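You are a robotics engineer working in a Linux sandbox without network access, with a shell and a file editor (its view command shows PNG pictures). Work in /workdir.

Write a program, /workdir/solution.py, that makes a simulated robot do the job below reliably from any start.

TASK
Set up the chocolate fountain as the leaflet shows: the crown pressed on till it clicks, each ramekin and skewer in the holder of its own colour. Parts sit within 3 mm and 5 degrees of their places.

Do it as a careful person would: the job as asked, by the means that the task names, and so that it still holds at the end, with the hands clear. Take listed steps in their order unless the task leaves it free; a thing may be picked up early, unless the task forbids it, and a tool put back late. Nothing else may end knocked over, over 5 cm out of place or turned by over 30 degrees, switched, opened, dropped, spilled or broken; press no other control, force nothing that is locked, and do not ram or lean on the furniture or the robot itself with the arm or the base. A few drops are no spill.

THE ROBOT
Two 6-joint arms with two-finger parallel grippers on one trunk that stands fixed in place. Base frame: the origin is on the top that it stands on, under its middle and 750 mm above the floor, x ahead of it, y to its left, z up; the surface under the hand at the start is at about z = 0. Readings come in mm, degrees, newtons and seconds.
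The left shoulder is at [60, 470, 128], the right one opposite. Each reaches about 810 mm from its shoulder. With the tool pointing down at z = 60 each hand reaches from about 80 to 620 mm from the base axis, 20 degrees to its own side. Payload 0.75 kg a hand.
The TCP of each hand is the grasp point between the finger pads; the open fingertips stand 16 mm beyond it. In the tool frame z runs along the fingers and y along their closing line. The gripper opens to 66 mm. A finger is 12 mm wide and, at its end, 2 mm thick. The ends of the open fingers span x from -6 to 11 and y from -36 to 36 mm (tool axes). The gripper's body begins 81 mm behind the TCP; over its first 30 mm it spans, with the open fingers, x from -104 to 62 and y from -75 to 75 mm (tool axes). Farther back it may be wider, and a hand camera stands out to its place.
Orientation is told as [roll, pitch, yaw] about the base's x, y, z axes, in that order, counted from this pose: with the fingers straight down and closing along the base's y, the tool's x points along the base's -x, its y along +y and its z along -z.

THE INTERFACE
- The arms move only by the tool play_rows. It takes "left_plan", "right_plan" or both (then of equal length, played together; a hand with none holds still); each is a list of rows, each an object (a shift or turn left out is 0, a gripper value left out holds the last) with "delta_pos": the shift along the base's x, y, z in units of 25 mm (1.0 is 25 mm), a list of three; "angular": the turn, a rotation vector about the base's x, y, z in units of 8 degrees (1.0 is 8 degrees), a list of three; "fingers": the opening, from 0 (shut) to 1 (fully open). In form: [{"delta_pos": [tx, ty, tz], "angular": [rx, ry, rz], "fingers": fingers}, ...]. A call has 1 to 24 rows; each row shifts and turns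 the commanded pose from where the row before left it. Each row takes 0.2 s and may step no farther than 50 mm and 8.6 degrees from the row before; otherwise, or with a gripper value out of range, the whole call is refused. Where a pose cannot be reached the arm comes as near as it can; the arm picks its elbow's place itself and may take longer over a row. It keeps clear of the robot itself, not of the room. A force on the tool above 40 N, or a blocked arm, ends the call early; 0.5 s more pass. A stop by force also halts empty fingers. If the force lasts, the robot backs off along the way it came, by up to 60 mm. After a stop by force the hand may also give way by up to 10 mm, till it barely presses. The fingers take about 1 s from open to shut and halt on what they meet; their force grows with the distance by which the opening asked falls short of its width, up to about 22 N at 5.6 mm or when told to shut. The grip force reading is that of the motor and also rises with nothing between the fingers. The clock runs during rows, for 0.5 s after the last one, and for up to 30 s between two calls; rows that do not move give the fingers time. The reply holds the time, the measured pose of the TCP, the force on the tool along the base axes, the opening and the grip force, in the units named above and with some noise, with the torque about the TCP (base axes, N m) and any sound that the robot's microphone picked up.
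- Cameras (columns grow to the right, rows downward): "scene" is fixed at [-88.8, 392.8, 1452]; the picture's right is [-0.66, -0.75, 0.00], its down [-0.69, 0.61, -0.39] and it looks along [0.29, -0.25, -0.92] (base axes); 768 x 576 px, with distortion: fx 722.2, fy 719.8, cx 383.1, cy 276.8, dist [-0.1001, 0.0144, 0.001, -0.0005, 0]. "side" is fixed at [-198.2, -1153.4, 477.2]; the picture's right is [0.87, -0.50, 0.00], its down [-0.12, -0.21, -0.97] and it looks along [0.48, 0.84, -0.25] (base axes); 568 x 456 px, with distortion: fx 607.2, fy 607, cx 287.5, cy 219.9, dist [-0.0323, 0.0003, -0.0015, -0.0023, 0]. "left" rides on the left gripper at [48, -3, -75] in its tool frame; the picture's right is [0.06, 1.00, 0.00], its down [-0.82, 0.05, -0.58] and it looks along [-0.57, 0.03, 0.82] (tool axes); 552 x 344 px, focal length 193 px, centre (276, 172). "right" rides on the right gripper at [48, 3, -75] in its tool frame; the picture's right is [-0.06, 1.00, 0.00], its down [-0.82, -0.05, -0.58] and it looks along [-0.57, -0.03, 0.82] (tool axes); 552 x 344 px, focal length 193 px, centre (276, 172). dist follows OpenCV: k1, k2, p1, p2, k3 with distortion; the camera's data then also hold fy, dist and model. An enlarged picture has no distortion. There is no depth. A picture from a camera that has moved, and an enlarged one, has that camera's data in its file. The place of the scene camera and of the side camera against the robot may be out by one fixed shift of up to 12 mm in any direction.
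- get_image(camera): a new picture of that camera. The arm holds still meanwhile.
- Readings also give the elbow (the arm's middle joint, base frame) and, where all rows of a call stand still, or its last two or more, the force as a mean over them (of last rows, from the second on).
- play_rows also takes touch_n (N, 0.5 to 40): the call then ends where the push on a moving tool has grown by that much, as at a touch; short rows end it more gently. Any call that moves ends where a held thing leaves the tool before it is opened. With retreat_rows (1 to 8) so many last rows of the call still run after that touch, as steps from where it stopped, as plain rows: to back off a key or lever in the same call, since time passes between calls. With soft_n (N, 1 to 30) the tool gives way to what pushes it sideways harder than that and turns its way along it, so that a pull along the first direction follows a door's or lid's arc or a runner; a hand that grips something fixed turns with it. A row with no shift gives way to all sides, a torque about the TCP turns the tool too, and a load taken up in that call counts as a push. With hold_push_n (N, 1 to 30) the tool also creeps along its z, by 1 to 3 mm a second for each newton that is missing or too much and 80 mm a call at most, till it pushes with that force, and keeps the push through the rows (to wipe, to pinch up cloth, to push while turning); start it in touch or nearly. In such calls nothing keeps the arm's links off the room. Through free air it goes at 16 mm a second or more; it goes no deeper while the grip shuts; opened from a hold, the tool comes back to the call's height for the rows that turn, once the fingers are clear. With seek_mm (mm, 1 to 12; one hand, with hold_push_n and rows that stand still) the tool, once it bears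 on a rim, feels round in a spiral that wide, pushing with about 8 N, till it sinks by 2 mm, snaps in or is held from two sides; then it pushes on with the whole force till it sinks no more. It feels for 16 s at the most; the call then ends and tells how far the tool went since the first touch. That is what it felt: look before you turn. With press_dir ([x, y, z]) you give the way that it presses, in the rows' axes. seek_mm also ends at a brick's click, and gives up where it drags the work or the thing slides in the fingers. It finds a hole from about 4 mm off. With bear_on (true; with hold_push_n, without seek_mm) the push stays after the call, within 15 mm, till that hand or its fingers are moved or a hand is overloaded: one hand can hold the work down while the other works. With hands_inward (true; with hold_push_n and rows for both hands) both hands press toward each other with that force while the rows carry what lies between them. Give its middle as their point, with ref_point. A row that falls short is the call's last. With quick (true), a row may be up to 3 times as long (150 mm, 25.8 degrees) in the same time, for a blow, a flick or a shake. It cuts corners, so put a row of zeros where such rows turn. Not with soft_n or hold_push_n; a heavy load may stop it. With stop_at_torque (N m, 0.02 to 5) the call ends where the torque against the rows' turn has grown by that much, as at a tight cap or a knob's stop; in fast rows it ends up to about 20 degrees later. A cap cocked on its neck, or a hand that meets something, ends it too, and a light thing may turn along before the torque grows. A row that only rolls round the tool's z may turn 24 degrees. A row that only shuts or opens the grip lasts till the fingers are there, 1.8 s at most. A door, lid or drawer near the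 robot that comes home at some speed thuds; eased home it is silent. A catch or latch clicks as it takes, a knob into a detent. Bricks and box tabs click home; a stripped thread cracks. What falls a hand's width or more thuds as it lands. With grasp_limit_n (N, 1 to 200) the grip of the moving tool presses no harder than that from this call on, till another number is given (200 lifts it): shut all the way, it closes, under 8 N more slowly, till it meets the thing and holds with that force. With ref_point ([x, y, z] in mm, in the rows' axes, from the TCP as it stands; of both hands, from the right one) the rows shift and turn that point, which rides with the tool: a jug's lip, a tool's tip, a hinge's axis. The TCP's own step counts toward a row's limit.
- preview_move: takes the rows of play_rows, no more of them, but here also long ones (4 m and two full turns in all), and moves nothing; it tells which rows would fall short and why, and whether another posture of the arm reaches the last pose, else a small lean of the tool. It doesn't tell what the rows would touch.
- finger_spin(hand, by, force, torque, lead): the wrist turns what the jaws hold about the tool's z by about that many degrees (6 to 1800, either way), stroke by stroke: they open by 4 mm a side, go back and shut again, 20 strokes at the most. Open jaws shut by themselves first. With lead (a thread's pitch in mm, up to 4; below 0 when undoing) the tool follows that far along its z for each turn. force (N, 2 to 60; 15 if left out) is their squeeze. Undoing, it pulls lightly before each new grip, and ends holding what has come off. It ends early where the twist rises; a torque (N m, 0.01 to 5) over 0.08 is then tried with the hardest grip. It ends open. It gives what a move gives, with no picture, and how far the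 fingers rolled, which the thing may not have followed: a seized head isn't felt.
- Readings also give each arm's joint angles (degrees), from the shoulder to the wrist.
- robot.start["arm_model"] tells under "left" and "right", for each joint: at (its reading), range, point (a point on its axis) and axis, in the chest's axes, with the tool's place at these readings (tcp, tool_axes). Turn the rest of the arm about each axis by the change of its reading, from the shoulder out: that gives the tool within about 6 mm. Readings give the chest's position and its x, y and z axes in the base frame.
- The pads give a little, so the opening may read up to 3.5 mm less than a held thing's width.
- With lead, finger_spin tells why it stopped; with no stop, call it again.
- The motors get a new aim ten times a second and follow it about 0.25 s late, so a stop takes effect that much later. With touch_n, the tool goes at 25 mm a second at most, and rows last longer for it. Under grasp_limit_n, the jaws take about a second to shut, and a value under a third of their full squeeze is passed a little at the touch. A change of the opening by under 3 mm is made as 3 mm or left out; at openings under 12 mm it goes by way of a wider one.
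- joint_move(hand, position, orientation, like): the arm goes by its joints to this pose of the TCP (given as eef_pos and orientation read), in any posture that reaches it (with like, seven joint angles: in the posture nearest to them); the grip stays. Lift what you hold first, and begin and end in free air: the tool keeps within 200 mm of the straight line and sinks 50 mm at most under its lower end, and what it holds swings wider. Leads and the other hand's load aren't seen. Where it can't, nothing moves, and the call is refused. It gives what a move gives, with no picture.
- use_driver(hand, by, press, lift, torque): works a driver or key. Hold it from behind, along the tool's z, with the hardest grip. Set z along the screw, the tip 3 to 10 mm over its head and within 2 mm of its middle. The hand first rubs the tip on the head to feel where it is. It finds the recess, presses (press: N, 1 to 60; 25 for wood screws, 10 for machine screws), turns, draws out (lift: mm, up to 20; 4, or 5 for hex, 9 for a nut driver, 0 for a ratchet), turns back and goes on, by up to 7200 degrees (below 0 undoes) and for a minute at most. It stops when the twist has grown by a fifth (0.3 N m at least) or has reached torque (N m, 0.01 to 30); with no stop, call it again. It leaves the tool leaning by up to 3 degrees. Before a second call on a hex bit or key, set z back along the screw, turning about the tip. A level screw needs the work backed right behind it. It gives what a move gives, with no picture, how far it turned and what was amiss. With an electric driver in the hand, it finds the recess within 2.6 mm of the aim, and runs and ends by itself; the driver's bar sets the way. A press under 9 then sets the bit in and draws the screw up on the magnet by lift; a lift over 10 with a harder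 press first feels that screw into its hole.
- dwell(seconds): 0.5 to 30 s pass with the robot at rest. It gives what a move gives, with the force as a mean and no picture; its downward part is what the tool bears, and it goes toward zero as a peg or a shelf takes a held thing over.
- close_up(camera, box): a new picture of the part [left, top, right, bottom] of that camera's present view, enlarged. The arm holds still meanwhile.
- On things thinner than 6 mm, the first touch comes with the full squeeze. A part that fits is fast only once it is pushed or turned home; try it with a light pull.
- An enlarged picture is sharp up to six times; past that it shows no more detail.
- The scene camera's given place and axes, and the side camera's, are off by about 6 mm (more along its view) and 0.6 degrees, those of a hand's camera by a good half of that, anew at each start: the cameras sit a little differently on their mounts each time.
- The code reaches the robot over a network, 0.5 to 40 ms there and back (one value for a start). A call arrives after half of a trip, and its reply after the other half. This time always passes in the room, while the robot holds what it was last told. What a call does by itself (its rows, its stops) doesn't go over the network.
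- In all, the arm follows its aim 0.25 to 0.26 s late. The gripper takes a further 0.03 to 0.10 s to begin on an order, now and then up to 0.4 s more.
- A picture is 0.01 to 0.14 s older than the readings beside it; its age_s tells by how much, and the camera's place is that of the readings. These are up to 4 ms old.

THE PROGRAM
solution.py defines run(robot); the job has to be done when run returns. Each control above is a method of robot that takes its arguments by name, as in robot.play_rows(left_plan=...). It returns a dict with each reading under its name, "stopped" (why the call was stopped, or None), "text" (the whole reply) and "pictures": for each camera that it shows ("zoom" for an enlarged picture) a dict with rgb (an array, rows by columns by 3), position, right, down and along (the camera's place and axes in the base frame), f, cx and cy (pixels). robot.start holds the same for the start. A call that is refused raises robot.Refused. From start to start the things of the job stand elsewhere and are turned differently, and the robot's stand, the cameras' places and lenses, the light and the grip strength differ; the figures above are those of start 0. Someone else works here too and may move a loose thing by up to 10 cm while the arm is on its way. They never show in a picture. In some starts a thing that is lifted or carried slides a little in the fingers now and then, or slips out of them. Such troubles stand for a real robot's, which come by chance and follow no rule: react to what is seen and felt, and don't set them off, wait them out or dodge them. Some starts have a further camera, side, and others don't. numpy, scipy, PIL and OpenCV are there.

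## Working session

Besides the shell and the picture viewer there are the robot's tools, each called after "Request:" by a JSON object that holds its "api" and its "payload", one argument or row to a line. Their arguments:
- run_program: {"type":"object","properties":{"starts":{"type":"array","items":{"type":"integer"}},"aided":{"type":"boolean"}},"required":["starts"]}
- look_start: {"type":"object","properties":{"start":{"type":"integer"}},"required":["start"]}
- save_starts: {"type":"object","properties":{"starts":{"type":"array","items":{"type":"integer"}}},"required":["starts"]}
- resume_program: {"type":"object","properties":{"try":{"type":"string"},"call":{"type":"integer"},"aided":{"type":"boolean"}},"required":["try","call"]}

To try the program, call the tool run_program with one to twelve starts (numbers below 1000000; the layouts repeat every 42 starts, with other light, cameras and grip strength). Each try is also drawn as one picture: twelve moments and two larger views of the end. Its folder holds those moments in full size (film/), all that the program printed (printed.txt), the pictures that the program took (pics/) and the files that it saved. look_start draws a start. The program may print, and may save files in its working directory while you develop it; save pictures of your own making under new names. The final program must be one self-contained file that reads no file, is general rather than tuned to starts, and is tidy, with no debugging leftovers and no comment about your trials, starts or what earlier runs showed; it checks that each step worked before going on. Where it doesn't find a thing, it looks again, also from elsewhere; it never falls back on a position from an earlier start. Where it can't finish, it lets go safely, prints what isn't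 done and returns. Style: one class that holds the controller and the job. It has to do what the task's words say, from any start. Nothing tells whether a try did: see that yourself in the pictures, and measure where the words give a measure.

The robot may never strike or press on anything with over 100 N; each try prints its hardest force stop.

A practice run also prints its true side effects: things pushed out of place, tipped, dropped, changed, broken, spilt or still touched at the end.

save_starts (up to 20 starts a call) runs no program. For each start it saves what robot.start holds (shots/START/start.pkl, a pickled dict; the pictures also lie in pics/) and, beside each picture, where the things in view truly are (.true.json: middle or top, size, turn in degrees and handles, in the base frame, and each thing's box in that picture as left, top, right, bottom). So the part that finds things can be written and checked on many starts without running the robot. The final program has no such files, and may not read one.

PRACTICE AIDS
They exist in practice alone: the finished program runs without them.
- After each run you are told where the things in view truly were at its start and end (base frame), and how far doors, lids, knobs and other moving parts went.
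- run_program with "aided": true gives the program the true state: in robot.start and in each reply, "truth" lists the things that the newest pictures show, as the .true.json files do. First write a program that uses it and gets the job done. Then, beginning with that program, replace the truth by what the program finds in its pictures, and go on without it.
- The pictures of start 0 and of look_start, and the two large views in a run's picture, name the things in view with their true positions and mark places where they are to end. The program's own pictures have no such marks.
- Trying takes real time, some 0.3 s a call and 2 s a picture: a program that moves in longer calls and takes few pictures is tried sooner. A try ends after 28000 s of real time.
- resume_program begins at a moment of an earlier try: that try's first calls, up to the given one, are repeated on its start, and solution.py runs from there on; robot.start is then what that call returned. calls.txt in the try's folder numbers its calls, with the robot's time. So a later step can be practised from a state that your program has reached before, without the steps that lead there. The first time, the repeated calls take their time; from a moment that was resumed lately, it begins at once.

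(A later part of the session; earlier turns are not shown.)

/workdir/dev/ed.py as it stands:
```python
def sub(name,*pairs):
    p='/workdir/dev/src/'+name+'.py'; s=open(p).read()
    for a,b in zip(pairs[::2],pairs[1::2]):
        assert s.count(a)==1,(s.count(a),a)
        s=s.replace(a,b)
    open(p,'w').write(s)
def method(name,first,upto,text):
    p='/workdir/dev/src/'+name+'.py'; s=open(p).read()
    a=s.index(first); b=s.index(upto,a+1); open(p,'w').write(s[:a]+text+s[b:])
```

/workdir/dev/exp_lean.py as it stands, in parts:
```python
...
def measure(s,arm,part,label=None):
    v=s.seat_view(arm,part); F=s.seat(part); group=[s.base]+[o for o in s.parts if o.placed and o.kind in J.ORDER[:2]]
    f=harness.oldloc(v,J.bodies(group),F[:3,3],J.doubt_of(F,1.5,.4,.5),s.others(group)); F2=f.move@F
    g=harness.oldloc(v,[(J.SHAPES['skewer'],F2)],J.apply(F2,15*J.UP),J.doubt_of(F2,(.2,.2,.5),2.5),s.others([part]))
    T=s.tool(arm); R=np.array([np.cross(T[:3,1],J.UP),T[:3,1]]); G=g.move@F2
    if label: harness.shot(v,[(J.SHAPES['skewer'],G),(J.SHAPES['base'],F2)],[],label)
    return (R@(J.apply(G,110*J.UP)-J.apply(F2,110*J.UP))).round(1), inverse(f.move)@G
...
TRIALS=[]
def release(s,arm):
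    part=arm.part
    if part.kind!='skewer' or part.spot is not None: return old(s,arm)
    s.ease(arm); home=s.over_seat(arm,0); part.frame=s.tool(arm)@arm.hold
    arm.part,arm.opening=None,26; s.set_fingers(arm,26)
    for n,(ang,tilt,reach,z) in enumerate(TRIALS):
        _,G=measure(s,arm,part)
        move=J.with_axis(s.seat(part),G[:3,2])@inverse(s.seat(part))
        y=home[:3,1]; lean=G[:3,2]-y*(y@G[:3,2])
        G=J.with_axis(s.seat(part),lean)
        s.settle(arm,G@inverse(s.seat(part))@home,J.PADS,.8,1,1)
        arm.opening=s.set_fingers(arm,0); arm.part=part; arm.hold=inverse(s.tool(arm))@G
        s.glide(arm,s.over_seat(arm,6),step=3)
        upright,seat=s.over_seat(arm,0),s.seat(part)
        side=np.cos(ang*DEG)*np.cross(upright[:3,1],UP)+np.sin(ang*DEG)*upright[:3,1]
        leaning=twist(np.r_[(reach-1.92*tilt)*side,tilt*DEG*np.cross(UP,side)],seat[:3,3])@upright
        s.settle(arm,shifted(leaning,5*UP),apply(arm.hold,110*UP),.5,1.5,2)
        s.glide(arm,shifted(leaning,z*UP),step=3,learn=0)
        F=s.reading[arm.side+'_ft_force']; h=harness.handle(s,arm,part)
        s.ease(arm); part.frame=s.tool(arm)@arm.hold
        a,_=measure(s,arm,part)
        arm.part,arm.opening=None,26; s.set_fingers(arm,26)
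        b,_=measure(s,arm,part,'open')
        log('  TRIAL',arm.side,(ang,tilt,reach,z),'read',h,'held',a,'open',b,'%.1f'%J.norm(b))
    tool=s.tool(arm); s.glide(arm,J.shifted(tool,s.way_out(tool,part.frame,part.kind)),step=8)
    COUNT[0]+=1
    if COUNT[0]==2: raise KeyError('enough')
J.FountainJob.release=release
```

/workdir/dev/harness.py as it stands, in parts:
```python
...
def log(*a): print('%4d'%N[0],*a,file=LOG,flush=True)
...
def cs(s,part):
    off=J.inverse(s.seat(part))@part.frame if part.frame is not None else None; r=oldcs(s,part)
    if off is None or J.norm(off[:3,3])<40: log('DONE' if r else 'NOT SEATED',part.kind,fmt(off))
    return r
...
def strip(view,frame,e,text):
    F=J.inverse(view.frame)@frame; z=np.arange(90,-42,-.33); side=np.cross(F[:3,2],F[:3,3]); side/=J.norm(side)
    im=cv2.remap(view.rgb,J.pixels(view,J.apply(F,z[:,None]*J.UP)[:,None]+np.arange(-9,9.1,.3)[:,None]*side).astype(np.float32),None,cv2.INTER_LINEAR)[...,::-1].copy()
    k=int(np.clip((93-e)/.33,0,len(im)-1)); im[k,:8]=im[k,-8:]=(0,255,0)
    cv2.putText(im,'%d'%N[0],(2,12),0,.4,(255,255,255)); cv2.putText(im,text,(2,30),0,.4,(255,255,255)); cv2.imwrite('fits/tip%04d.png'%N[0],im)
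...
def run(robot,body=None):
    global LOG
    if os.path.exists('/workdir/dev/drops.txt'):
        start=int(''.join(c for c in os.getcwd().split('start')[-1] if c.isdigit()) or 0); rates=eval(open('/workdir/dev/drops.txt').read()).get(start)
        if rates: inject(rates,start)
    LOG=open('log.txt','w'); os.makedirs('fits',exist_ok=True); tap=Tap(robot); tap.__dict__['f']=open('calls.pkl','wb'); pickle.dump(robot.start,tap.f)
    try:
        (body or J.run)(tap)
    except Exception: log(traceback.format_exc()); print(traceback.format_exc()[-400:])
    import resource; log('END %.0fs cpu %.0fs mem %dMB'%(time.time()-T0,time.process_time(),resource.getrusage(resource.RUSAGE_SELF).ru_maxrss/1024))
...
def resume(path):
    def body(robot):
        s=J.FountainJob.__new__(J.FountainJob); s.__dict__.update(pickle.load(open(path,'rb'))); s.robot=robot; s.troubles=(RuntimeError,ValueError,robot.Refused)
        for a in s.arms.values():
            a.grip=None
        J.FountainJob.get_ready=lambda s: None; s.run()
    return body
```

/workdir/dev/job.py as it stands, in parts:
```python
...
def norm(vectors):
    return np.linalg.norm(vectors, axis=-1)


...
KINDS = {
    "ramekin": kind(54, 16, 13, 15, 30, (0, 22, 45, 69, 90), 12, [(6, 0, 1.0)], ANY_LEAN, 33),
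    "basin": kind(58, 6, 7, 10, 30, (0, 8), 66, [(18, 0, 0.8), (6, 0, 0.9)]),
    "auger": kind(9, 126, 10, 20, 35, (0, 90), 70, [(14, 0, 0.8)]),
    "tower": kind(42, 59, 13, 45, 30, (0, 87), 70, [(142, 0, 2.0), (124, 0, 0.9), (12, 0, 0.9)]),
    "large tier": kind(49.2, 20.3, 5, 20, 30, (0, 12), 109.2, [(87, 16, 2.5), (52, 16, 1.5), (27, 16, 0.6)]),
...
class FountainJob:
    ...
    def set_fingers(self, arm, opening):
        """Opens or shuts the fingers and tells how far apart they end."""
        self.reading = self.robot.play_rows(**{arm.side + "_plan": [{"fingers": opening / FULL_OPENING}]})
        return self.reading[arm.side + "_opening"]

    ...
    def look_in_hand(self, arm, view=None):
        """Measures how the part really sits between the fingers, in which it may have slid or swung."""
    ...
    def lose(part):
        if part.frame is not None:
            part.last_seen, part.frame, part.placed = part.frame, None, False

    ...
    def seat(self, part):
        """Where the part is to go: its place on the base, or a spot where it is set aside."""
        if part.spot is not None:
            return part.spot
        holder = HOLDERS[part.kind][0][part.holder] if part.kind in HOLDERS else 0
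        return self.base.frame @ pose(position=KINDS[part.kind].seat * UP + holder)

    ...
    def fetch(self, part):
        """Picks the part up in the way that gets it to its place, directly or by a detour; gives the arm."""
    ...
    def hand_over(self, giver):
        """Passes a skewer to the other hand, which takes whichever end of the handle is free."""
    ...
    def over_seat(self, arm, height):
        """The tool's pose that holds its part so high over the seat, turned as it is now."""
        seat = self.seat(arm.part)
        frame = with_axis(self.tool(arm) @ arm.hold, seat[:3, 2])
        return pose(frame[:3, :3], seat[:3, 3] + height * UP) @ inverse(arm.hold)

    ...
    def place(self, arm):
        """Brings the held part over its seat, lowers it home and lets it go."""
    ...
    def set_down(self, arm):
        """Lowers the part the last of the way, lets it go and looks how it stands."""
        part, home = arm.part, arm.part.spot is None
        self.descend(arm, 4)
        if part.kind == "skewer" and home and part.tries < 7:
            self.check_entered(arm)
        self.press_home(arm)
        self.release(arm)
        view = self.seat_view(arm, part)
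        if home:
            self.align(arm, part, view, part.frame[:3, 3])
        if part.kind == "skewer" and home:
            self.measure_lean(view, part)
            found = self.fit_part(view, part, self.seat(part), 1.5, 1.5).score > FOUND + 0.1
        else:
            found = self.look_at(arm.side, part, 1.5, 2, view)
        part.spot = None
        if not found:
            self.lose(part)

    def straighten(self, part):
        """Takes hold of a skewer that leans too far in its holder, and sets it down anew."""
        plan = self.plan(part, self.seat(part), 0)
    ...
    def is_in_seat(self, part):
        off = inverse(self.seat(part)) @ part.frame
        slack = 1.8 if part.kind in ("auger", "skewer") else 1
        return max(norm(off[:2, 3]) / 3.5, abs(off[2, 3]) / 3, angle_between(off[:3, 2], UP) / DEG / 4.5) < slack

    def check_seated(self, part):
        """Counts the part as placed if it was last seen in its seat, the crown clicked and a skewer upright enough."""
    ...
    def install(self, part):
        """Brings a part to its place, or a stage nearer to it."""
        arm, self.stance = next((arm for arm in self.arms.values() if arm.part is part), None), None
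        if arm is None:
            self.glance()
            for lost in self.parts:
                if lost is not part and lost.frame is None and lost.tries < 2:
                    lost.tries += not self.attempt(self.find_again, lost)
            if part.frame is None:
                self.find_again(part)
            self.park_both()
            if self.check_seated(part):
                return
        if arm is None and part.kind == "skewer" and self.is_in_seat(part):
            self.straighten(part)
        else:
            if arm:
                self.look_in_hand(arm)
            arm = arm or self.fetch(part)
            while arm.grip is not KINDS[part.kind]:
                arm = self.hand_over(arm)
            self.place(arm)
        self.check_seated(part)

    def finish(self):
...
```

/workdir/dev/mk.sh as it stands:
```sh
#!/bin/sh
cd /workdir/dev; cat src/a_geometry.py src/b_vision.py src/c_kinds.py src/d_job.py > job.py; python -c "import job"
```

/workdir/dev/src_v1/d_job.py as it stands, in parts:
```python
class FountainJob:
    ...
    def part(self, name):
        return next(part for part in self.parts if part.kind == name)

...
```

```bash
cd /workdir/dev && cat > /tmp/e1.py <<'E'
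import sys; sys.path.insert(0,'/workdir/dev')
from ed import *
sub('d_job','''        if arm is None and part.kind == "skewer" and self.is_in_seat(part):
            self.straighten(part)
        else:
            if arm:
                self.look_in_hand(arm)
            arm = arm or self.fetch(part)
            while arm.grip is not KINDS[part.kind]:
                arm = self.hand_over(arm)
            self.place(arm)
        self.check_seated(part)
''','''            if part.kind == "skewer" and self.is_in_seat(part):
                self.straighten(part)
                return
            arm = self.fetch(part)
        else:
            self.look_in_hand(arm)
        while arm.grip is not KINDS[part.kind]:
            arm = self.hand_over(arm)
        self.place(arm)
''','''        if not found:
            self.lose(part)

    def straighten''','''        if not found:
            self.lose(part)
        self.check_seated(part)

    def straighten''')
E
python /tmp/e1.py; ./mk.sh; python -m pyflakes job.py 2>/dev/null; python - <<'E'
s=open('harness.py').read()
s=s.replace("if off is None or J.norm(off[:3,3])<40: log(","if (off is None or J.norm(off[:3,3])<40) and (not r or sys._getframe(1).f_code.co_name!='review_skewers'): log(")
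open('harness.py','w').write(s)
E
cat s.sh; grep -n "def install" -A26 job.py
```

```text
#!/bin/bash
# summary of runs: s.sh RUN [START...]
r=$1; shift
if [ $# = 0 ]; then ds=$(ls -d /workdir/runs/$(printf %03d $r)_*); else ds=$(for s in "$@"; do echo /workdir/runs/$(printf %03d $r)_start$s; done); fi
for d in $ds; do echo "== $(basename $d): $(tail -1 $d/printed.txt | cut -c1-150)"; grep -a 'DROP\|TROUBLE\|HOLD CH\|STOP\|NOT SEATED\|LOST\|FOUND\|RELAY\|END\|Traceback\|stir' $d/log.txt | cut -c1-${W:-170} | awk '{k=$2$3$4$5$6$7; if(k!=p||$2=="stir")print; p=k}' | head -${H:-25}; done
2131:    def install(self, part):
2132-        """Brings a part to its place, or a stage nearer to it."""
2133-        arm, self.stance = next((arm for arm in self.arms.values() if arm.part is part), None), None
2134-        if arm is None:
2135-            self.glance()
2136-            for lost in self.parts:
2137-                if lost is not part and lost.frame is None and lost.tries < 2:
2138-                    lost.tries += not self.attempt(self.find_again, lost)
2139-            if part.frame is None:
2140-                self.find_again(part)
2141-            self.park_both()
2142-            if self.check_seated(part):
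2143-                return
2144-            if part.kind == "skewer" and self.is_in_seat(part):
2145-                self.straighten(part)
2146-                return
2147-            arm = self.fetch(part)
2148-        else:
2149-            self.look_in_hand(arm)
2150-        while arm.grip is not KINDS[part.kind]:
2151-            arm = self.hand_over(arm)
2152-        self.place(arm)
2153-
2154-    def finish(self):
2155-        for arm in self.arms.values():
2156-            if arm.part:
2157-                self.attempt(self.set_aside, arm)
```

Request:
{"api": "run_program", "payload": {
  "starts": [162,163,164,165]
}}

```text
start 162: the program ran to its end; ended at 1173 s after 900 calls; force stops 0; side effects: none; picture: runs/049_start162/film.png
truly, at the start (base frame, mm): fountain base middle [347.0, 71.0, 54.0], turned -90.0 degrees; fountain basin middle [406.0, 308.0, 32.0], turned -90.0 degrees; auger middle [447.0, 443.0, 95.0], turned -90.0 degrees; fountain tower middle [360.0, -129.0, 77.0], turned -90.0 degrees; large tier middle [228.0, 434.0, 27.0], turned 130.0 degrees; medium tier middle [202.0, 279.0, 25.0], turned 105.0 degrees; small tier middle [308.0, -381.0, 18.0], turned 63.0 degrees; strawberry ramekin middle [158.0, -124.0, 27.0], turned 30.0 degrees; sponge ramekin middle [203.0, -231.0, 34.0], turned -85.0 degrees; marshmallow ramekin middle [206.0, -335.0, 34.0], turned 15.0 degrees; dipping skewer middle [455.0, -143.0, 88.0], turned -90.0 degrees; dipping skewer middle [452.0, -302.0, 88.0], turned -90.0 degrees; dipping skewer middle [452.0, -224.0, 88.0], turned -90.0 degrees; dipping skewer middle [455.0, -108.0, 88.0], turned -90.0 degrees; dipping skewer middle [456.0, -261.0, 88.0], turned -90.0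 degrees; dipping skewer middle [455.0, -186.0, 88.0], turned -90.0 degrees
truly, at the end (base frame, mm): fountain base middle [347.0, 71.0, 54.0], turned -90.0 degrees; fountain basin middle [346.0, 70.0, 98.0], turned -109.0 degrees; auger middle [347.0, 71.0, 153.0], turned -148.0 degrees; fountain tower middle [346.0, 70.0, 147.0], turned -145.0 degrees; large tier middle [346.0, 69.0, 136.0], turned -79.0 degrees; medium tier middle [346.0, 70.0, 165.0], turned 149.0 degrees; small tier middle [346.0, 69.0, 191.0], turned -167.0 degrees; strawberry ramekin middle [272.0, 145.0, 46.0], turned -141.0 degrees; sponge ramekin middle [241.0, 71.0, 46.0], turned -96.0 degrees; marshmallow ramekin middle [271.0, -2.0, 46.0], turned 44.0 degrees; dipping skewer middle [357.0, 189.0, 88.0], turned 12.0 degrees; dipping skewer middle [399.0, 181.0, 88.0], turned 32.0 degrees; dipping skewer middle [432.0, 156.0, 88.0], turned 43.0 degrees; dipping skewer middle [435.0, -10.0, 88.0], turned -123.0 degrees; dipping skewer middle [396.0, -38.0, 88.0], turned -71.0 degrees; dipping skewer middle [355.0, -47.0, 88.0], turned -72.0 degrees
The fountain is set up.

start 163: the program ran to its end; ended at 1059 s after 817 calls; force stops 0; side effects: none; picture: runs/049_start163/film.png
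truly, at the start (base frame, mm): fountain base middle [393.0, 77.0, 54.0], turned -90.0 degrees; fountain basin middle [450.0, 314.0, 32.0], turned -90.0 degrees; auger middle [490.0, 449.0, 95.0], turned -90.0 degrees; fountain tower middle [368.0, -132.0, 77.0], turned 179.0 degrees; large tier middle [350.0, 432.0, 27.0], turned -90.0 degrees; medium tier middle [299.0, 288.0, 25.0], turned -90.0 degrees; small tier middle [435.0, -381.0, 12.0], turned -51.0 degrees; strawberry ramekin middle [275.0, -114.0, 34.0], turned 157.0 degrees; sponge ramekin middle [195.0, -258.0, 27.0], turned 87.0 degrees; marshmallow ramekin middle [334.0, -320.0, 34.0], turned 155.0 degrees; dipping skewer middle [502.0, -137.0, 88.0], turned -90.0 degrees; dipping skewer middle [500.0, -296.0, 88.0], turned -90.0 degrees; dipping skewer middle [499.0, -218.0, 88.0], turned -90.0 degrees; dipping skewer middle [501.0, -102.0, 88.0], turned -90.0 degrees; dipping skewer middle [504.0, -255.0, 88.0], turned -90.0 degrees; dipping skewer middle [502.0, -180.0, 88.0], turned -90.0 degrees
truly, at the end (base frame, mm): fountain base middle [393.0, 77.0, 54.0], turned -90.0 degrees; fountain basin middle [394.0, 78.0, 98.0], turned -120.0 degrees; auger middle [393.0, 77.0, 153.0], turned -133.0 degrees; fountain tower middle [394.0, 78.0, 147.0], turned -170.0 degrees; large tier middle [394.0, 78.0, 136.0], turned -131.0 degrees; medium tier middle [395.0, 78.0, 165.0], turned -99.0 degrees; small tier middle [394.0, 77.0, 191.0], turned -1.0 degrees; strawberry ramekin middle [318.0, 149.0, 46.0], turned 177.0 degrees; sponge ramekin middle [288.0, 77.0, 46.0], turned -11.0 degrees; marshmallow ramekin middle [318.0, 4.0, 46.0], turned -175.0 degrees; dipping skewer middle [399.0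, 199.0, 88.0], turned 9.0 degrees; dipping skewer middle [442.0, 188.0, 88.0], turned 28.0 degrees; dipping skewer middle [480.0, 160.0, 88.0], turned 30.0 degrees; dipping skewer middle [481.0, -6.0, 88.0], turned -119.0 degrees; dipping skewer middle [446.0, -33.0, 88.0], turned -81.0 degrees; dipping skewer middle [404.0, -43.0, 88.0], turned -69.0 degrees
The fountain is set up.

start 164: the program ran to its end; ended at 1049 s after 818 calls; force stops 0; side effects: none; picture: runs/049_start164/film.png
truly, at the start (base frame, mm): fountain base middle [347.0, 71.0, 54.0], turned -90.0 degrees; fountain basin middle [406.0, 308.0, 32.0], turned -90.0 degrees; auger middle [447.0, 443.0, 95.0], turned -90.0 degrees; fountain tower middle [360.0, -129.0, 77.0], turned -90.0 degrees; large tier middle [320.0, 474.0, 27.0], turned 101.0 degrees; medium tier middle [227.0, 291.0, 25.0], turned -33.0 degrees; small tier middle [456.0, -396.0, 12.0], turned 100.0 degrees; strawberry ramekin middle [177.0, -173.0, 28.0], turned -62.0 degrees; sponge ramekin middle [268.0, -212.0, 34.0], turned -90.0 degrees; marshmallow ramekin middle [239.0, -302.0, 34.0], turned 176.0 degrees; dipping skewer middle [455.0, -144.0, 88.0], turned -90.0 degrees; dipping skewer middle [452.0, -302.0, 88.0], turned -90.0 degrees; dipping skewer middle [452.0, -224.0, 88.0], turned -90.0 degrees; dipping skewer middle [455.0, -108.0, 88.0], turned -90.0 degrees; dipping skewer middle [456.0, -262.0, 88.0], turned -90.0 degrees; dipping skewer middle [455.0, -186.0, 88.0], turned -90.0 degrees
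truly, at the end (base frame, mm): fountain base middle [347.0, 71.0, 54.0], turned -90.0 degrees; fountain basin middle [347.0, 72.0, 98.0], turned -111.0 degrees; auger middle [347.0, 71.0, 153.0], turned -133.0 degrees; fountain tower middle [346.0, 71.0, 147.0], turned -82.0 degrees; large tier middle [346.0, 71.0, 136.0], turned 46.0 degrees; medium tier middle [346.0, 71.0, 165.0], turned -34.0 degrees; small tier middle [346.0, 71.0, 191.0], turned 69.0 degrees; strawberry ramekin middle [271.0, 144.0, 46.0], turned -12.0 degrees; sponge ramekin middle [242.0, 72.0, 46.0], turned -92.0 degrees; marshmallow ramekin middle [272.0, -2.0, 46.0], turned -155.0 degrees; dipping skewer middle [357.0, 192.0, 88.0], turned 32.0 degrees; dipping skewer middle [397.0, 182.0, 88.0], turned 32.0 degrees; dipping skewer middle [435.0, 152.0, 88.0], turned 44.0 degrees; dipping skewer middle [433.0, -14.0, 88.0], turned -121.0 degrees; dipping skewer middle [400.0, -37.0, 88.0], turned -68.0 degrees; dipping skewer middle [358.0, -48.0, 88.0], turned -69.0 degrees
The fountain is set up.

start 165: the program ran to its end; ended at 876 s after 665 calls; force stops 0; side effects: none; picture: runs/049_start165/film.png
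truly, at the start (base frame, mm): fountain base middle [347.0, 71.0, 54.0], turned -90.0 degrees; fountain basin middle [406.0, 308.0, 32.0], turned -90.0 degrees; auger middle [447.0, 443.0, 95.0], turned -90.0 degrees; fountain tower middle [370.0, -110.0, 77.0], turned 167.0 degrees; large tier middle [230.0, 467.0, 25.0], turned 49.0 degrees; medium tier middle [191.0, 280.0, 24.0], turned -179.0 degrees; small tier middle [360.0, -217.0, 24.0], turned -90.0 degrees; strawberry ramekin middle [177.0, -243.0, 28.0], turned 33.0 degrees; sponge ramekin middle [250.0, -150.0, 34.0], turned 52.0 degrees; marshmallow ramekin middle [246.0, -388.0, 27.0], turned 0.0 degrees; dipping skewer middle [455.0, -143.0, 88.0], turned -90.0 degrees; dipping skewer middle [452.0, -302.0, 88.0], turned -90.0 degrees; dipping skewer middle [452.0, -224.0, 88.0], turned -90.0 degrees; dipping skewer middle [455.0, -108.0, 88.0], turned -90.0 degrees; dipping skewer middle [456.0, -261.0, 88.0], turned -90.0 degrees; dipping skewer middle [455.0, -186.0, 88.0], turned -90.0 degrees
truly, at the end (base frame, mm): fountain base middle [347.0, 71.0, 54.0], turned -90.0 degrees; fountain basin middle [349.0, 71.0, 98.0], turned -109.0 degrees; auger middle [348.0, 71.0, 153.0], turned -131.0 degrees; fountain tower middle [349.0, 71.0, 147.0], turned 167.0 degrees; large tier middle [349.0, 71.0, 136.0], turned -150.0 degrees; medium tier middle [349.0, 71.0, 165.0], turned -145.0 degrees; small tier middle [349.0, 71.0, 191.0], turned 30.0 degrees; strawberry ramekin middle [272.0, 145.0, 46.0], turned -100.0 degrees; sponge ramekin middle [242.0, 72.0, 46.0], turned 42.0 degrees; marshmallow ramekin middle [272.0, -1.0, 46.0], turned -125.0 degrees; dipping skewer middle [354.0,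 191.0, 88.0], turned 11.0 degrees; dipping skewer middle [397.0, 180.0, 88.0], turned 31.0 degrees; dipping skewer middle [433.0, 154.0, 88.0], turned 39.0 degrees; dipping skewer middle [433.0, -14.0, 88.0], turned -121.0 degrees; dipping skewer middle [398.0, -39.0, 88.0], turned -70.0 degrees; dipping skewer middle [354.0, -48.0, 88.0], turned -69.0 degrees
The fountain is set up.
```

```bash
cd /workdir/dev; for s in 162 163 164 165; do echo == $s; grep -a "LEAN\|TROUBLE\|STOP\|eased" ../runs/049_start$s/log.txt | cut -c1-150 | awk '/eased/{e=$0; sub(/.*eased/,"",e); next} {print $0, (/set_down/? e:"")}'; done
```

```text
== 162
 214 TROUBLE RuntimeError('the tower has slipped') < install place look_at_seat look_in_hand check_grip 
 290 STOP stopped in row 6 (left hand): the held thing left the tool; the commanded pose is now the measured one 
 290 TROUBLE RuntimeError('the arm was stopped: stopped in row 6 (left hand): the held thing left the tool; the commanded pose is now the measured one 
 427   LEAN set_down right holder 3 try 1 True 0.79 [6.2 1.1] top 6.3 tool [ 4.9 -4.1]  [ 1.5 -1.6 -0.8]
 444   LEAN straighten right holder 3 try 2 True 0.70 [2.4 4.8] top 5.3 tool [5.2 1.3] 
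 452   LEAN set_down right holder 3 try 2 True 0.77 [ 2.5 -5.6] top 6.1 tool [-2.6 -5.5]  [ 0.7  0.4 -0.5]
 505   LEAN set_down left holder 2 try 1 True 0.73 [-3.6  1.8] top 4.0 tool [-3.9 -0.9]  [ 0.3  0.6 -1.5]
 537   LEAN set_down right holder 4 try 1 True 0.73 [-1.9  5.2] top 5.5 tool [2.8 4.8]  [ 1.6 -1.8  0.2]
 586   LEAN set_down left holder 1 try 1 True 0.72 [0.  5.5] top 5.5 tool [-3.5  4.2]  [ 0.9 -0.1 -1.2]
 623   LEAN set_down right holder 5 try 1 True 0.73 [-5.4  2.5] top 6.0 tool [-0.6  5.9]  [ 0.6 -1.5 -2.6]
 634   LEAN straighten right holder 5 try 2 True 0.49 [ 0.2 -0.6] top 0.6 tool [-0.5 -0.4] 
 642   LEAN set_down right holder 5 try 2 True 0.75 [-2.4 -5.9] top 6.4 tool [-6.3 -0.9]  [ 0.7  0.6 -0.2]
 693   LEAN set_down left holder 0 try 1 True 0.72 [-0.3  6.6] top 6.6 tool [-4.5  4.8]  [ 0.6  0.5 -1.8]
 704   LEAN straighten left holder 0 try 2 True 0.53 [-4.6  1.5] top 4.8 tool [-4.5 -1.8] 
 712   LEAN set_down left holder 0 try 2 True 0.76 [ 2.5 -2.1] top 3.3 tool [ 3.3 -0. ]  [ 1.4  1.7 -0.1]
 724   LEAN straighten right holder 3 try 3 True 0.62 [-4.1 -2.5] top 4.8 tool [-4.6  1.6] 
 732   LEAN set_down right holder 3 try 3 True 0.75 [-2.2 -4.9] top 5.4 tool [-5.2 -1.4]  [ 0.3 -1.3 -0. ]
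 742   LEAN straighten right holder 5 try 3 True 0.56 [-3.2 -4. ] top 5.1 tool [-5.1 -0.2] 
 750   LEAN set_down right holder 5 try 3 True 0.71 [-5.4 -2.5] top 5.9 tool [-5.4  2.5]  [ 0.7 -1.3  0.3]
 756   LEAN review_skewers scene holder 3 try 3 True 0.78 [-2.2 -5.1] top 5.6  
 756   LEAN review_skewers scene holder 2 try 1 True 0.75 [-3.3  2.2] top 4.0  
 756   LEAN review_skewers scene holder 4 try 1 True 0.76 [-2.7  5.9] top 6.5  
 756   LEAN review_skewers scene holder 1 try 1 True 0.71 [2.3 5. ] top 5.5  
 756   LEAN review_skewers scene holder 5 try 4 True 0.75 [-5.8 -2.6] top 6.3  
 756   LEAN review_skewers scene holder 0 try 2 True 0.76 [ 4.1 -2.8] top 4.9  
 765   LEAN straighten right holder 4 try 2 True 0.61 [2.3 3.9] top 4.5 tool [ 4.5 -0.1] 
 773   LEAN set_down right holder 4 try 2 True 0.73 [ 5.4 -2.8] top 6.1 tool [ 0.3 -6.1]  [ 1.3  0.8 -0.4]
 785   LEAN straighten right holder 4 try 3 True 0.54 [-0.   2.4] top 2.4 tool [1.8 1.5] 
 793   LEAN set_down right holder 4 try 3 True 0.75 [-4.  -1.4] top 4.3 tool [-3.7  2.2]  [-0.4 -1.5 -0.3]
 802   LEAN straighten right holder 5 try 5 True 0.49 [-0.5 -4.1] top 4.1 tool [-3.8 -1.6] 
 810   LEAN set_down right holder 5 try 5 True 0.71 [-5.3  4.2] top 6.8 tool [1.1 6.7]  [ 1.6 -0.6  0.3]
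 822   LEAN straighten right holder 5 try 6 True 0.55 [ 0.6 -0.7] top 0.9 tool [-0.3 -0.9] 
 830   LEAN set_down right holder 5 try 6 True 0.70 [-0.8  2.4] top 2.5 tool [1.7 1.9]  [-0.1  1.1 -0.1]
 834   LEAN review_skewers scene holder 3 try 3 True 0.77 [-2.8 -5.4] top 6.1  
 834   LEAN review_skewers scene holder 2 try 1 True 0.75 [-3.5  2.5] top 4.3  
 834   LEAN review_skewers scene holder 4 try 3 True 0.80 [-4.6 -1.6] top 4.8  
 834   LEAN review_skewers scene holder 1 try 1 True 0.72 [2.6 5.4] top 6.0  
 834   LEAN review_skewers scene holder 5 try 6 True 0.73 [-1.1  2.7] top 2.9  
 834   LEAN review_skewers scene holder 0 try 2 True 0.74 [ 3.4 -4.3] top 5.5  
 844   LEAN straighten left holder 1 try 2 True 0.58 [-2.5 -0. ] top 2.5 tool [-1.9 -1.6] 
 852   LEAN set_down left holder 1 try 2 True 0.76 [0.9 2.5] top 2.7 tool [-0.9  2.5]  [1.6 1.6 0.3]
 862   LEAN straighten right holder 3 try 4 True 0.74 [-4.2 -4.5] top 6.1 tool [-6.1  0.4] 
 870   LEAN set_down right holder 3 try 4 True 0.77 [ 6.2 -1.3] top 6.3 tool [ 3.  -5.6]  [1.4 0.9 0.1]
 882   LEAN straighten right holder 3 try 5 True 0.62 [0.8 3.8] top 3.9 tool [3.4 1.9] 
 890   LEAN set_down right holder 3 try 5 True 0.75 [2.9 4.5] top 5.3 tool [5.3 0.7]  [-0.6 -1.5 -0.2]
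 895   LEAN review_skewers scene holder 3 try 5 True 0.74 [2.7 4.5] top 5.3  
 895   LEAN review_skewers scene holder 2 try 1 True 0.76 [-3.6  2.9] top 4.6  
 895   LEAN review_skewers scene holder 4 try 3 True 0.81 [-4.7 -1.5] top 5.0  
 895   LEAN review_skewers scene holder 1 try 2 True 0.72 [2.4 1.6] top 2.9  
 895   LEAN review_skewers scene holder 5 try 6 True 0.73 [-1.1  2.7] top 2.9  
 895   LEAN review_skewers scene holder 0 try 2 True 0.72 [ 3.5 -4.6] top 5.8  
 900   LEAN review_skewers scene holder 3 try 5 True 0.75 [2.7 4.5] top 5.2  
 900   LEAN review_skewers scene holder 2 try 1 True 0.75 [-3.6  2.9] top 4.6  
 900   LEAN review_skewers scene holder 4 try 3 True 0.80 [-4.8 -1.5] top 5.0  
 900   LEAN review_skewers scene holder 1 try 2 True 0.71 [2.4 1.6] top 2.9  
 900   LEAN review_skewers scene holder 5 try 6 True 0.72 [-1.1  2.7] top 2.9  
 900   LEAN review_skewers scene holder 0 try 3 True 0.71 [ 3.4 -4.5] top 5.7  
== 163
 401   LEAN set_down right holder 3 try 1 True 0.75 [-6.5 -0. ] top 6.5 tool [-4.2  5. ]  [ 0.6 -1.  -1.3]
 416   LEAN straighten right holder 3 try 2 True 0.70 [-3.4 -3.5] top 4.8 tool [-4.8  0.4] 
 424   LEAN set_down right holder 3 try 2 True 0.77 [4.6 2.4] top 5.2 tool [ 4.8 -2.1]  [ 0.2  1.5 -0.1]
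 476   LEAN set_down left holder 2 try 1 True 0.84 [7.1 0.5] top 7.1 tool [5.2 4.9]  [ 0.3 -1.8 -0.3]
 486   LEAN straighten left holder 2 try 2 True 0.78 [ 5.6 -3.4] top 6.5 tool [ 6.5 -0.3] 
 494   LEAN set_down left holder 2 try 2 True 0.80 [ 2.6 -5. ] top 5.6 tool [ 4.7 -3. ]  [ 0.8  0.9 -0.1]
 526   LEAN set_down right holder 4 try 1 True 0.71 [ 2.2 -3. ] top 3.7 tool [-0.9 -3.6]  [-0.3 -0.9 -2.2]
 581   LEAN set_down left holder 1 try 1 True 0.82 [-0.8  5.8] top 5.9 tool [-4.3  4. ]  [ 0.7 -1.4 -0.6]
 591   LEAN straighten left holder 1 try 2 True 0.77 [-3.5  0.4] top 3.5 tool [-3.2 -1.3] 
 599   LEAN set_down left holder 1 try 2 True 0.77 [-4.5  1.9] top 4.9 tool [-4.9 -0.6]  [0.9 1.8 0.3]
 631   LEAN set_down right holder 5 try 1 True 0.69 [ 3.3 -1. ] top 3.5 tool [ 1.3 -3.2]  [ 0.8 -1.2  1.2]
 680   LEAN set_down left holder 0 try 1 True 0.80 [-2.3  5.8] top 6.2 tool [-5.4  3. ]  [ 2.2 -1.5  0.4]
 690   LEAN straighten left holder 0 try 2 True 0.72 [-4.3  1.5] top 4.6 tool [-4.3 -1.6] 
 698   LEAN set_down left holder 0 try 2 True 0.83 [-2.2  5. ] top 5.5 tool [-4.9  2.5]  [1.5 1.6 0.1]
 702   LEAN review_skewers scene holder 3 try 2 True 0.83 [3.  3.2] top 4.4  
 702   LEAN review_skewers scene holder 2 try 2 True 0.74 [ 3.1 -6.4] top 7.1  
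 702   LEAN review_skewers scene holder 4 try 1 True 0.85 [ 3.4 -2.3] top 4.1  
 702   LEAN review_skewers scene holder 1 try 2 True 0.77 [-5.1  1.2] top 5.2  
 702   LEAN review_skewers scene holder 5 try 1 True 0.86 [ 4.6 -0.1] top 4.6  
 702   LEAN review_skewers scene holder 0 try 2 True 0.81 [-1.9  4.5] top 4.9  
 711   LEAN straighten left holder 2 try 3 True 0.68 [ 5.5 -2.6] top 6.0 tool [5.9 1.5] 
 719   LEAN set_down left holder 2 try 3 True 0.82 [ 4.  -1.3] top 4.2 tool [3.9 1.5]  [ 1.8 -1.5 -0.2]
 723   LEAN review_skewers scene holder 3 try 2 True 0.78 [6.3 4.3] top 7.6  
 723   LEAN review_skewers scene holder 2 try 3 True 0.88 [ 3.7 -1.9] top 4.2  
 723   LEAN review_skewers scene holder 4 try 1 True 0.87 [ 3.4 -2.3] top 4.1  
 723   LEAN review_skewers scene holder 1 try 2 True 0.77 [-5.2  1.2] top 5.3  
 723   LEAN review_skewers scene holder 5 try 1 True 0.88 [ 4.6 -0.2] top 4.6  
 723   LEAN review_skewers scene holder 0 try 2 True 0.81 [-1.9  4.6] top 5.0  
 732   LEAN straighten right holder 3 try 3 False 0.42 [0. 0.] top 0.0 tool [0. 0.] 
 740   LEAN set_down right holder 3 try 3 True 0.62 [-6.8 -4.2] top 8.0 tool [-7.6  2.7]  [ 0.7 -0.6 -1.4]
 757   LEAN straighten right holder 3 try 4 False 0.00 [0. 0.] top 0.0 tool [0. 0.] 
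 765   LEAN set_down right holder 3 try 4 True 0.76 [5. 1.] top 5.1 tool [ 4.5 -2.5]  [ 2.7  0.3 -1.4]
 770   LEAN review_skewers scene holder 3 try 4 True 0.89 [6.2 2.1] top 6.6  
 770   LEAN review_skewers scene holder 2 try 3 True 0.88 [ 3.8 -1.9] top 4.3  
 770   LEAN review_skewers scene holder 4 try 1 True 0.87 [ 3.5 -2.3] top 4.2  
 770   LEAN review_skewers scene holder 1 try 2 True 0.76 [-5.5  1.2] top 5.7  
 770   LEAN review_skewers scene holder 5 try 1 True 0.87 [ 4.9 -0.2] top 4.9  
 770   LEAN review_skewers scene holder 0 try 2 True 0.81 [-2.   4.8] top 5.2  
 780   LEAN straighten right holder 3 try 5 True 0.52 [0.8 4.1] top 4.1 tool [3.6 2. ] 
 788   LEAN set_down right holder 3 try 5 True 0.71 [1.8 0. ] top 1.8 tool [ 1.2 -1.4]  [ 0.7 -1.3  0. ]
 793   LEAN review_skewers scene holder 3 try 5 True 0.86 [2.5 0.9] top 2.7  
 793   LEAN review_skewers scene holder 2 try 3 True 0.88 [ 3.9 -1.9] top 4.3  
 793   LEAN review_skewers scene holder 4 try 1 True 0.88 [ 3.4 -2.4] top 4.2  
 793   LEAN review_skewers scene holder 1 try 2 True 0.75 [-5.7  1.3] top 5.9  
 793   LEAN review_skewers scene holder 5 try 1 True 0.87 [ 4.9 -0.2] top 4.9  
 793   LEAN review_skewers scene holder 0 try 2 True 0.81 [-2.2  5. ] top 5.4  
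 805   LEAN straighten left holder 1 try 3 True 0.77 [-3.  4.] top 5.0 tool [-4.9  1.2] 
 813   LEAN set_down left holder 1 try 3 True 0.80 [-2.5  5. ] top 5.6 tool [-5.1  2.3]  [ 1.8 -0.7 -0.5]
 817   LEAN review_skewers scene holder 3 try 5 True 0.87 [2.4 0.9] top 2.6  
 817   LEAN review_skewers scene holder 2 try 3 True 0.91 [ 3.9 -1.9] top 4.4  
 817   LEAN review_skewers scene holder 4 try 1 True 0.89 [ 3.5 -2.4] top 4.2  
 817   LEAN review_skewers scene holder 1 try 3 True 0.79 [-2.5  4.5] top 5.1  
 817   LEAN review_skewers scene holder 5 try 1 True 0.88 [ 4.9 -0.1] top 4.9  
 817   LEAN review_skewers scene holder 0 try 2 True 0.82 [-2.2  5. ] top 5.5  
== 164
 406   LEAN set_down left holder 2 try 1 True 0.69 [5.  5.5] top 7.4 tool [0.1 7.4]  [ 3.2  0.6 -1.4]
 417   LEAN straighten left holder 2 try 2 True 0.56 [ 2.7 -1.3] top 3.0 tool [3.  0.2] 
 425   LEAN set_down left holder 2 try 2 True 0.70 [ 3.1 -5.4] top 6.3 tool [ 5.4 -3.1]  [ 0.3  1.  -0. ]
 462   LEAN set_down right holder 3 try 1 True 0.62 [-2.7 -4.4] top 5.2 tool [-5.1 -0.9]  [-0.5 -1.8 -4.2]
 515   LEAN set_down left holder 1 try 1 True 0.72 [6.2 1.4] top 6.3 tool [3.8 5.1]  [ 1.3 -0.6  0.4]
 527   LEAN straighten left holder 1 try 2 True 0.45 [ 2.5 -2.1] top 3.3 tool [3.3 0. ] 
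 535   LEAN set_down left holder 1 try 2 True 0.68 [ 1.3 -6.3] top 6.4 tool [ 5.1 -3.9]  [ 0.7  1.3 -0.1]
 569   LEAN set_down right holder 4 try 1 True 0.75 [-6.1 -3.5] top 7.1 tool [-6.7  2.2]  [-0.4 -1.4 -1. ]
 581   LEAN straighten right holder 4 try 2 True 0.70 [-3.1 -3.3] top 4.5 tool [-4.5  0.1] 
 589   LEAN set_down right holder 4 try 2 True 0.64 [ 4. -3.] top 5.0 tool [ 0.4 -5. ]  [ 1.7  0.7 -0. ]
 640   LEAN set_down left holder 0 try 1 True 0.70 [-0.7  6.3] top 6.4 tool [-4.6  4.4]  [ 1.4 -0.4 -0.9]
 651   LEAN straighten left holder 0 try 2 True 0.43 [-3.3  1. ] top 3.4 tool [-3.1 -1.4] 
 659   LEAN set_down left holder 0 try 2 True 0.62 [2.9 1.9] top 3.5 tool [0.9 3.3]  [ 0.3  1.9 -0.2]
 693   LEAN set_down right holder 5 try 1 True 0.60 [-1.1  5.4] top 5.5 tool [4.  3.8]  [ 0.8 -1.5 -2.5]
 705   LEAN straighten left holder 2 try 3 True 0.55 [ 5.8 -2.9] top 6.5 tool [6.2 1.7] 
 713   LEAN set_down left holder 2 try 3 True 0.68 [ 6.2 -2. ] top 6.5 tool [5.9 2.6]  [ 0.2 -1.3 -0.1]
 724   LEAN straighten left holder 2 try 4 True 0.60 [ 4.5 -3.6] top 5.8 tool [5.8 0.2] 
 732   LEAN set_down left holder 2 try 4 True 0.64 [ 2.7 -1.9] top 3.3 tool [3.2 0.4]  [ 1.8  0.3 -0.2]
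 742   LEAN straighten left holder 1 try 3 True 0.55 [ 4.4 -3. ] top 5.3 tool [5.3 0.6] 
 750   LEAN set_down left holder 1 try 3 True 0.79 [-2.4  5.1] top 5.6 tool [-5.1  2.3]  [ 1.3 -0.8 -0.2]
 754   LEAN review_skewers scene holder 2 try 4 True 0.70 [ 2.9 -2.7] top 3.9  
 754   LEAN review_skewers scene holder 3 try 1 True 0.69 [-2.2 -3.4] top 4.0  
 754   LEAN review_skewers scene holder 1 try 3 True 0.66 [-2.3  4.6] top 5.1  
 754   LEAN review_skewers scene holder 4 try 2 True 0.69 [ 6.3 -2.3] top 6.7  
 754   LEAN review_skewers scene holder 0 try 2 True 0.66 [2.8 1.5] top 3.2  
 754   LEAN review_skewers scene holder 5 try 1 True 0.69 [-0.7  6.9] top 7.0  
 767   LEAN straighten right holder 5 try 2 True 0.43 [1.5 3. ] top 3.4 tool [3.4 0.3] 
 775   LEAN set_down right holder 5 try 2 True 0.58 [5.3 1.3] top 5.4 tool [ 3.8 -3.8]  [-0.1  0.4 -0.3]
 785   LEAN straighten right holder 4 try 3 True 0.52 [-1.2  1.4] top 1.8 tool [0.2 1.8] 
 793   LEAN set_down right holder 4 try 3 True 0.68 [3.6 0.1] top 3.6 tool [ 2.4 -2.6]  [ 0.9 -2.1 -0. ]
 798   LEAN review_skewers scene holder 2 try 4 True 0.68 [ 2.1 -4.8] top 5.3  
 798   LEAN review_skewers scene holder 3 try 1 True 0.70 [-2.3 -3.4] top 4.1  
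 798   LEAN review_skewers scene holder 1 try 3 True 0.66 [-2.4  4.8] top 5.3  
 798   LEAN review_skewers scene holder 4 try 3 True 0.64 [4.5 1.3] top 4.7  
 798   LEAN review_skewers scene holder 0 try 2 True 0.65 [2.9 1.6] top 3.3  
 798   LEAN review_skewers scene holder 5 try 2 True 0.63 [6.  2.2] top 6.4  
 806   LEAN straighten right holder 5 try 3 True 0.59 [0.7 3.9] top 4.0 tool [3.5 2. ] 
 814   LEAN set_down right holder 5 try 3 True 0.63 [4.3 1.6] top 4.6 tool [ 4.  -2.2]  [ 1.2 -2.4 -0.1]
 818   LEAN review_skewers scene holder 2 try 4 True 0.70 [ 2.2 -4.9] top 5.4  
 818   LEAN review_skewers scene holder 3 try 1 True 0.69 [-2.3 -3.5] top 4.2  
 818   LEAN review_skewers scene holder 1 try 3 True 0.67 [-2.4  4.8] top 5.4  
 818   LEAN review_skewers scene holder 4 try 3 True 0.64 [4.6 1.3] top 4.8  
 818   LEAN review_skewers scene holder 0 try 2 True 0.65 [3.  1.6] top 3.4  
 818   LEAN review_skewers scene holder 5 try 3 True 0.60 [4.6 2.2] top 5.1  
== 165
 422   LEAN set_down right holder 3 try 1 True 0.72 [ 1.  -2.8] top 3.0 tool [-1.6 -2.6]  [ 0.3 -0.6  3.2]
 475   LEAN set_down left holder 2 try 1 True 0.74 [-1.8 -1.7] top 2.5 tool [-0.4 -2.5]  [ 0.4 -2.  -1.3]
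 508   LEAN set_down right holder 4 try 1 True 0.75 [-0.  -2.4] top 2.4 tool [-1.9 -1.5]  [ 0.  -0.4 -0.9]
 558   LEAN set_down left holder 1 try 1 True 0.67 [-2.7  0.9] top 2.8 tool [-2.6 -1. ]  [-0.4 -1.4 -2.1]
 592   LEAN set_down right holder 5 try 1 True 0.72 [-5.6  1.5] top 5.8 tool [-2.4  5.3]  [ 0.8 -0.5 -0.6]
 603   LEAN straighten right holder 5 try 2 True 0.59 [ 1.1 -2.9] top 3.1 tool [-2.  -2.3] 
 611   LEAN set_down right holder 5 try 2 True 0.77 [-4.1  0.5] top 4.1 tool [-1.5  3.8]  [1.  1.8 0. ]
 661   LEAN set_down left holder 0 try 1 True 0.66 [-2.7  0.5] top 2.7 tool [-2.4 -1.3]  [-0.2 -1.5 -1.8]
 665   LEAN review_skewers scene holder 3 try 1 True 0.75 [-2.6 -4. ] top 4.8  
 665   LEAN review_skewers scene holder 2 try 1 True 0.67 [-2.1 -1.7] top 2.7  
 665   LEAN review_skewers scene holder 4 try 1 True 0.74 [-0.6 -2.4] top 2.4  
 665   LEAN review_skewers scene holder 1 try 1 True 0.70 [-2.6  0.7] top 2.7  
 665   LEAN review_skewers scene holder 5 try 2 True 0.73 [-4.5  1.6] top 4.8  
 665   LEAN review_skewers scene holder 0 try 1 True 0.72 [-2.4  0.3] top 2.4  
```

```bash
cd /workdir/dev && cp -r src src_v8 && python - <<'E'
s=open('exp_lean.py').read()
s=s.replace("for n,(ang,tilt,reach,z) in enumerate(TRIALS):\n        _,G=measure(s,arm,part)","_,G=measure(s,arm,part)\n    for n,(ang,tilt,reach,z,limit) in enumerate(TRIALS):")
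s=s.replace("""        upright,seat=s.over_seat(arm,0),s.seat(part)
""","""        upright,seat=s.over_seat(arm,0),s.seat(part)
        s.reading=s.robot.play_rows(**{arm.side+'_plan':[{'fingers':0.0}]*3},grasp_limit_n=limit)
        g=s.reading[arm.side+'_opening'],s.reading[arm.side+'_grasp_force']
""")
s=s.replace("        a,_=measure(s,arm,part)\n","        a=s.reading[arm.side+'_opening']\n")
s=s.replace("""        arm.part,arm.opening=None,26; s.set_fingers(arm,26)
        b,_=measure""","""        arm.part,arm.opening=None,26; s.set_fingers(arm,26)
        s.reading=s.robot.play_rows(**{arm.side+'_plan':[{}]},grasp_limit_n=200)
        b,G=measure""")
s=s.replace("(ang,tilt,reach,z),'read'","(ang,tilt,reach,z,limit),g,'read'")
s=s.replace("raise KeyError('enough')","raise KeyError")
open('exp_lean.py','w').write(s)
E
cat > ../solution.py <<'E'
import os; os.environ['OPENBLAS_NUM_THREADS']='1'
import sys, itertools; sys.path.insert(0,'/workdir/dev')
import harness, exp_lean
exp_lean.TRIALS+=[(a,t,r,-1.5,l) for t,r,l in((.7,2.8,3),(0,2.8,3),(.7,2.8,1.5)) for a in (0,180)]+[(a,1,2.5,-1.5,3) for a in (90,270)]+[(a,.7,2.8,-1.5,3) for a in (0,180)]
def run(robot): harness.run(robot, harness.resume(open('/workdir/dev/resume.txt').read().strip()))
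E
sed -n 12,45p exp_lean.py
```

```text
TRIALS=[]
def release(s,arm):
    part=arm.part
    if part.kind!='skewer' or part.spot is not None: return old(s,arm)
    s.ease(arm); home=s.over_seat(arm,0); part.frame=s.tool(arm)@arm.hold
    arm.part,arm.opening=None,26; s.set_fingers(arm,26)
    _,G=measure(s,arm,part)
    for n,(ang,tilt,reach,z,limit) in enumerate(TRIALS):
        move=J.with_axis(s.seat(part),G[:3,2])@inverse(s.seat(part))
        y=home[:3,1]; lean=G[:3,2]-y*(y@G[:3,2])
        G=J.with_axis(s.seat(part),lean)
        s.settle(arm,G@inverse(s.seat(part))@home,J.PADS,.8,1,1)
        arm.opening=s.set_fingers(arm,0); arm.part=part; arm.hold=inverse(s.tool(arm))@G
        s.glide(arm,s.over_seat(arm,6),step=3)
        upright,seat=s.over_seat(arm,0),s.seat(part)
        s.reading=s.robot.play_rows(**{arm.side+'_plan':[{'fingers':0.0}]*3},grasp_limit_n=limit)
        g=s.reading[arm.side+'_opening'],s.reading[arm.side+'_grasp_force']
        side=np.cos(ang*DEG)*np.cross(upright[:3,1],UP)+np.sin(ang*DEG)*upright[:3,1]
        leaning=twist(np.r_[(reach-1.92*tilt)*side,tilt*DEG*np.cross(UP,side)],seat[:3,3])@upright
        s.settle(arm,shifted(leaning,5*UP),apply(arm.hold,110*UP),.5,1.5,2)
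        s.glide(arm,shifted(leaning,z*UP),step=3,learn=0)
        F=s.reading[arm.side+'_ft_force']; h=harness.handle(s,arm,part)
        s.ease(arm); part.frame=s.tool(arm)@arm.hold
        a=s.reading[arm.side+'_opening']
        arm.part,arm.opening=None,26; s.set_fingers(arm,26)
        s.reading=s.robot.play_rows(**{arm.side+'_plan':[{}]},grasp_limit_n=200)
        b,G=measure(s,arm,part,'open')
        log('  TRIAL',arm.side,(ang,tilt,reach,z,limit),g,'read',h,'held',a,'open',b,'%.1f'%J.norm(b))
    tool=s.tool(arm); s.glide(arm,J.shifted(tool,s.way_out(tool,part.frame,part.kind)),step=8)
    COUNT[0]+=1
    if COUNT[0]==2: raise KeyError
J.FountainJob.release=release
```

Request:
{"api": "resume_program", "payload": {
  "try": "043_start161",
  "call": 371
}}

```text
start 161: the program ran to its end; ended at 886 s after 332 calls; force stops 0; side effects: none; picture: runs/050_start161/film.png
truly, at the start (base frame, mm): fountain base middle [397.0, 21.0, 54.0], turned -90.0 degrees; fountain basin middle [456.0, 258.0, 32.0], turned -90.0 degrees; auger middle [497.0, 393.0, 95.0], turned -90.0 degrees; fountain tower middle [433.0, -154.0, 77.0], turned 3.0 degrees; large tier middle [278.0, 386.0, 27.0], turned -92.0 degrees; medium tier middle [305.0, 233.0, 25.0], turned -90.0 degrees; small tier middle [544.0, -431.0, 18.0], turned -104.0 degrees; strawberry ramekin middle [255.0, -189.0, 34.0], turned 143.0 degrees; sponge ramekin middle [198.0, -339.0, 27.0], turned -82.0 degrees; marshmallow ramekin middle [331.0, -296.0, 34.0], turned -126.0 degrees; dipping skewer middle [505.0, -194.0, 88.0], turned -90.0 degrees; dipping skewer middle [502.0, -352.0, 88.0], turned -90.0 degrees; dipping skewer middle [502.0, -274.0, 88.0], turned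 -90.0 degrees; dipping skewer middle [505.0, -158.0, 88.0], turned -90.0 degrees; dipping skewer middle [506.0, -312.0, 88.0], turned -90.0 degrees; dipping skewer middle [505.0, -236.0, 88.0], turned -90.0 degrees
truly, at the end (base frame, mm): fountain base middle [397.0, 21.0, 54.0], turned -90.0 degrees; fountain basin middle [398.0, 21.0, 98.0], turned -110.0 degrees; auger middle [397.0, 21.0, 153.0], turned -128.0 degrees; fountain tower middle [398.0, 20.0, 147.0], turned 91.0 degrees; large tier middle [399.0, 20.0, 136.0], turned -110.0 degrees; medium tier middle [398.0, 20.0, 165.0], turned -82.0 degrees; small tier middle [398.0, 20.0, 191.0], turned -42.0 degrees; strawberry ramekin middle [322.0, 93.0, 46.0], turned 133.0 degrees; sponge ramekin middle [292.0, 21.0, 46.0], turned 64.0 degrees; marshmallow ramekin middle [322.0, -52.0, 46.0], turned -95.0 degrees; dipping skewer middle [503.0, -192.0, 88.0], turned -90.0 degrees; dipping skewer middle [500.0, -352.0, 88.0], turned -90.0 degrees; dipping skewer middle [483.0, 107.0, 88.0], turned 42.0 degrees; dipping skewer middle [481.0, -64.0, 88.0], turned -132.0 degrees; dipping skewer middle [507.0, -311.0, 88.0], turned -90.0 degrees; dipping skewer middle [504.0, -238.0, 88.0], turned -90.0 degrees
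v/job.py", line 2152, in install
    self.place(arm)
    ~~~~~~~~~~^^^^^
  File "/workdir/dev/job.py", line 1969, in place
    self.set_down(arm)
    ~~~~~~~~~~~~~^^^^^
  File "/workdir/dev/job.py", line 1978, in set_down
    self.release(arm)
    ~~~~~~~~~~~~^^^^^
  File "/workdir/dev/exp_lean.py", line 42, in release
    if COUNT[0]==2: raise KeyError
                    ^^^^^^^^^^^^^^
KeyError
```

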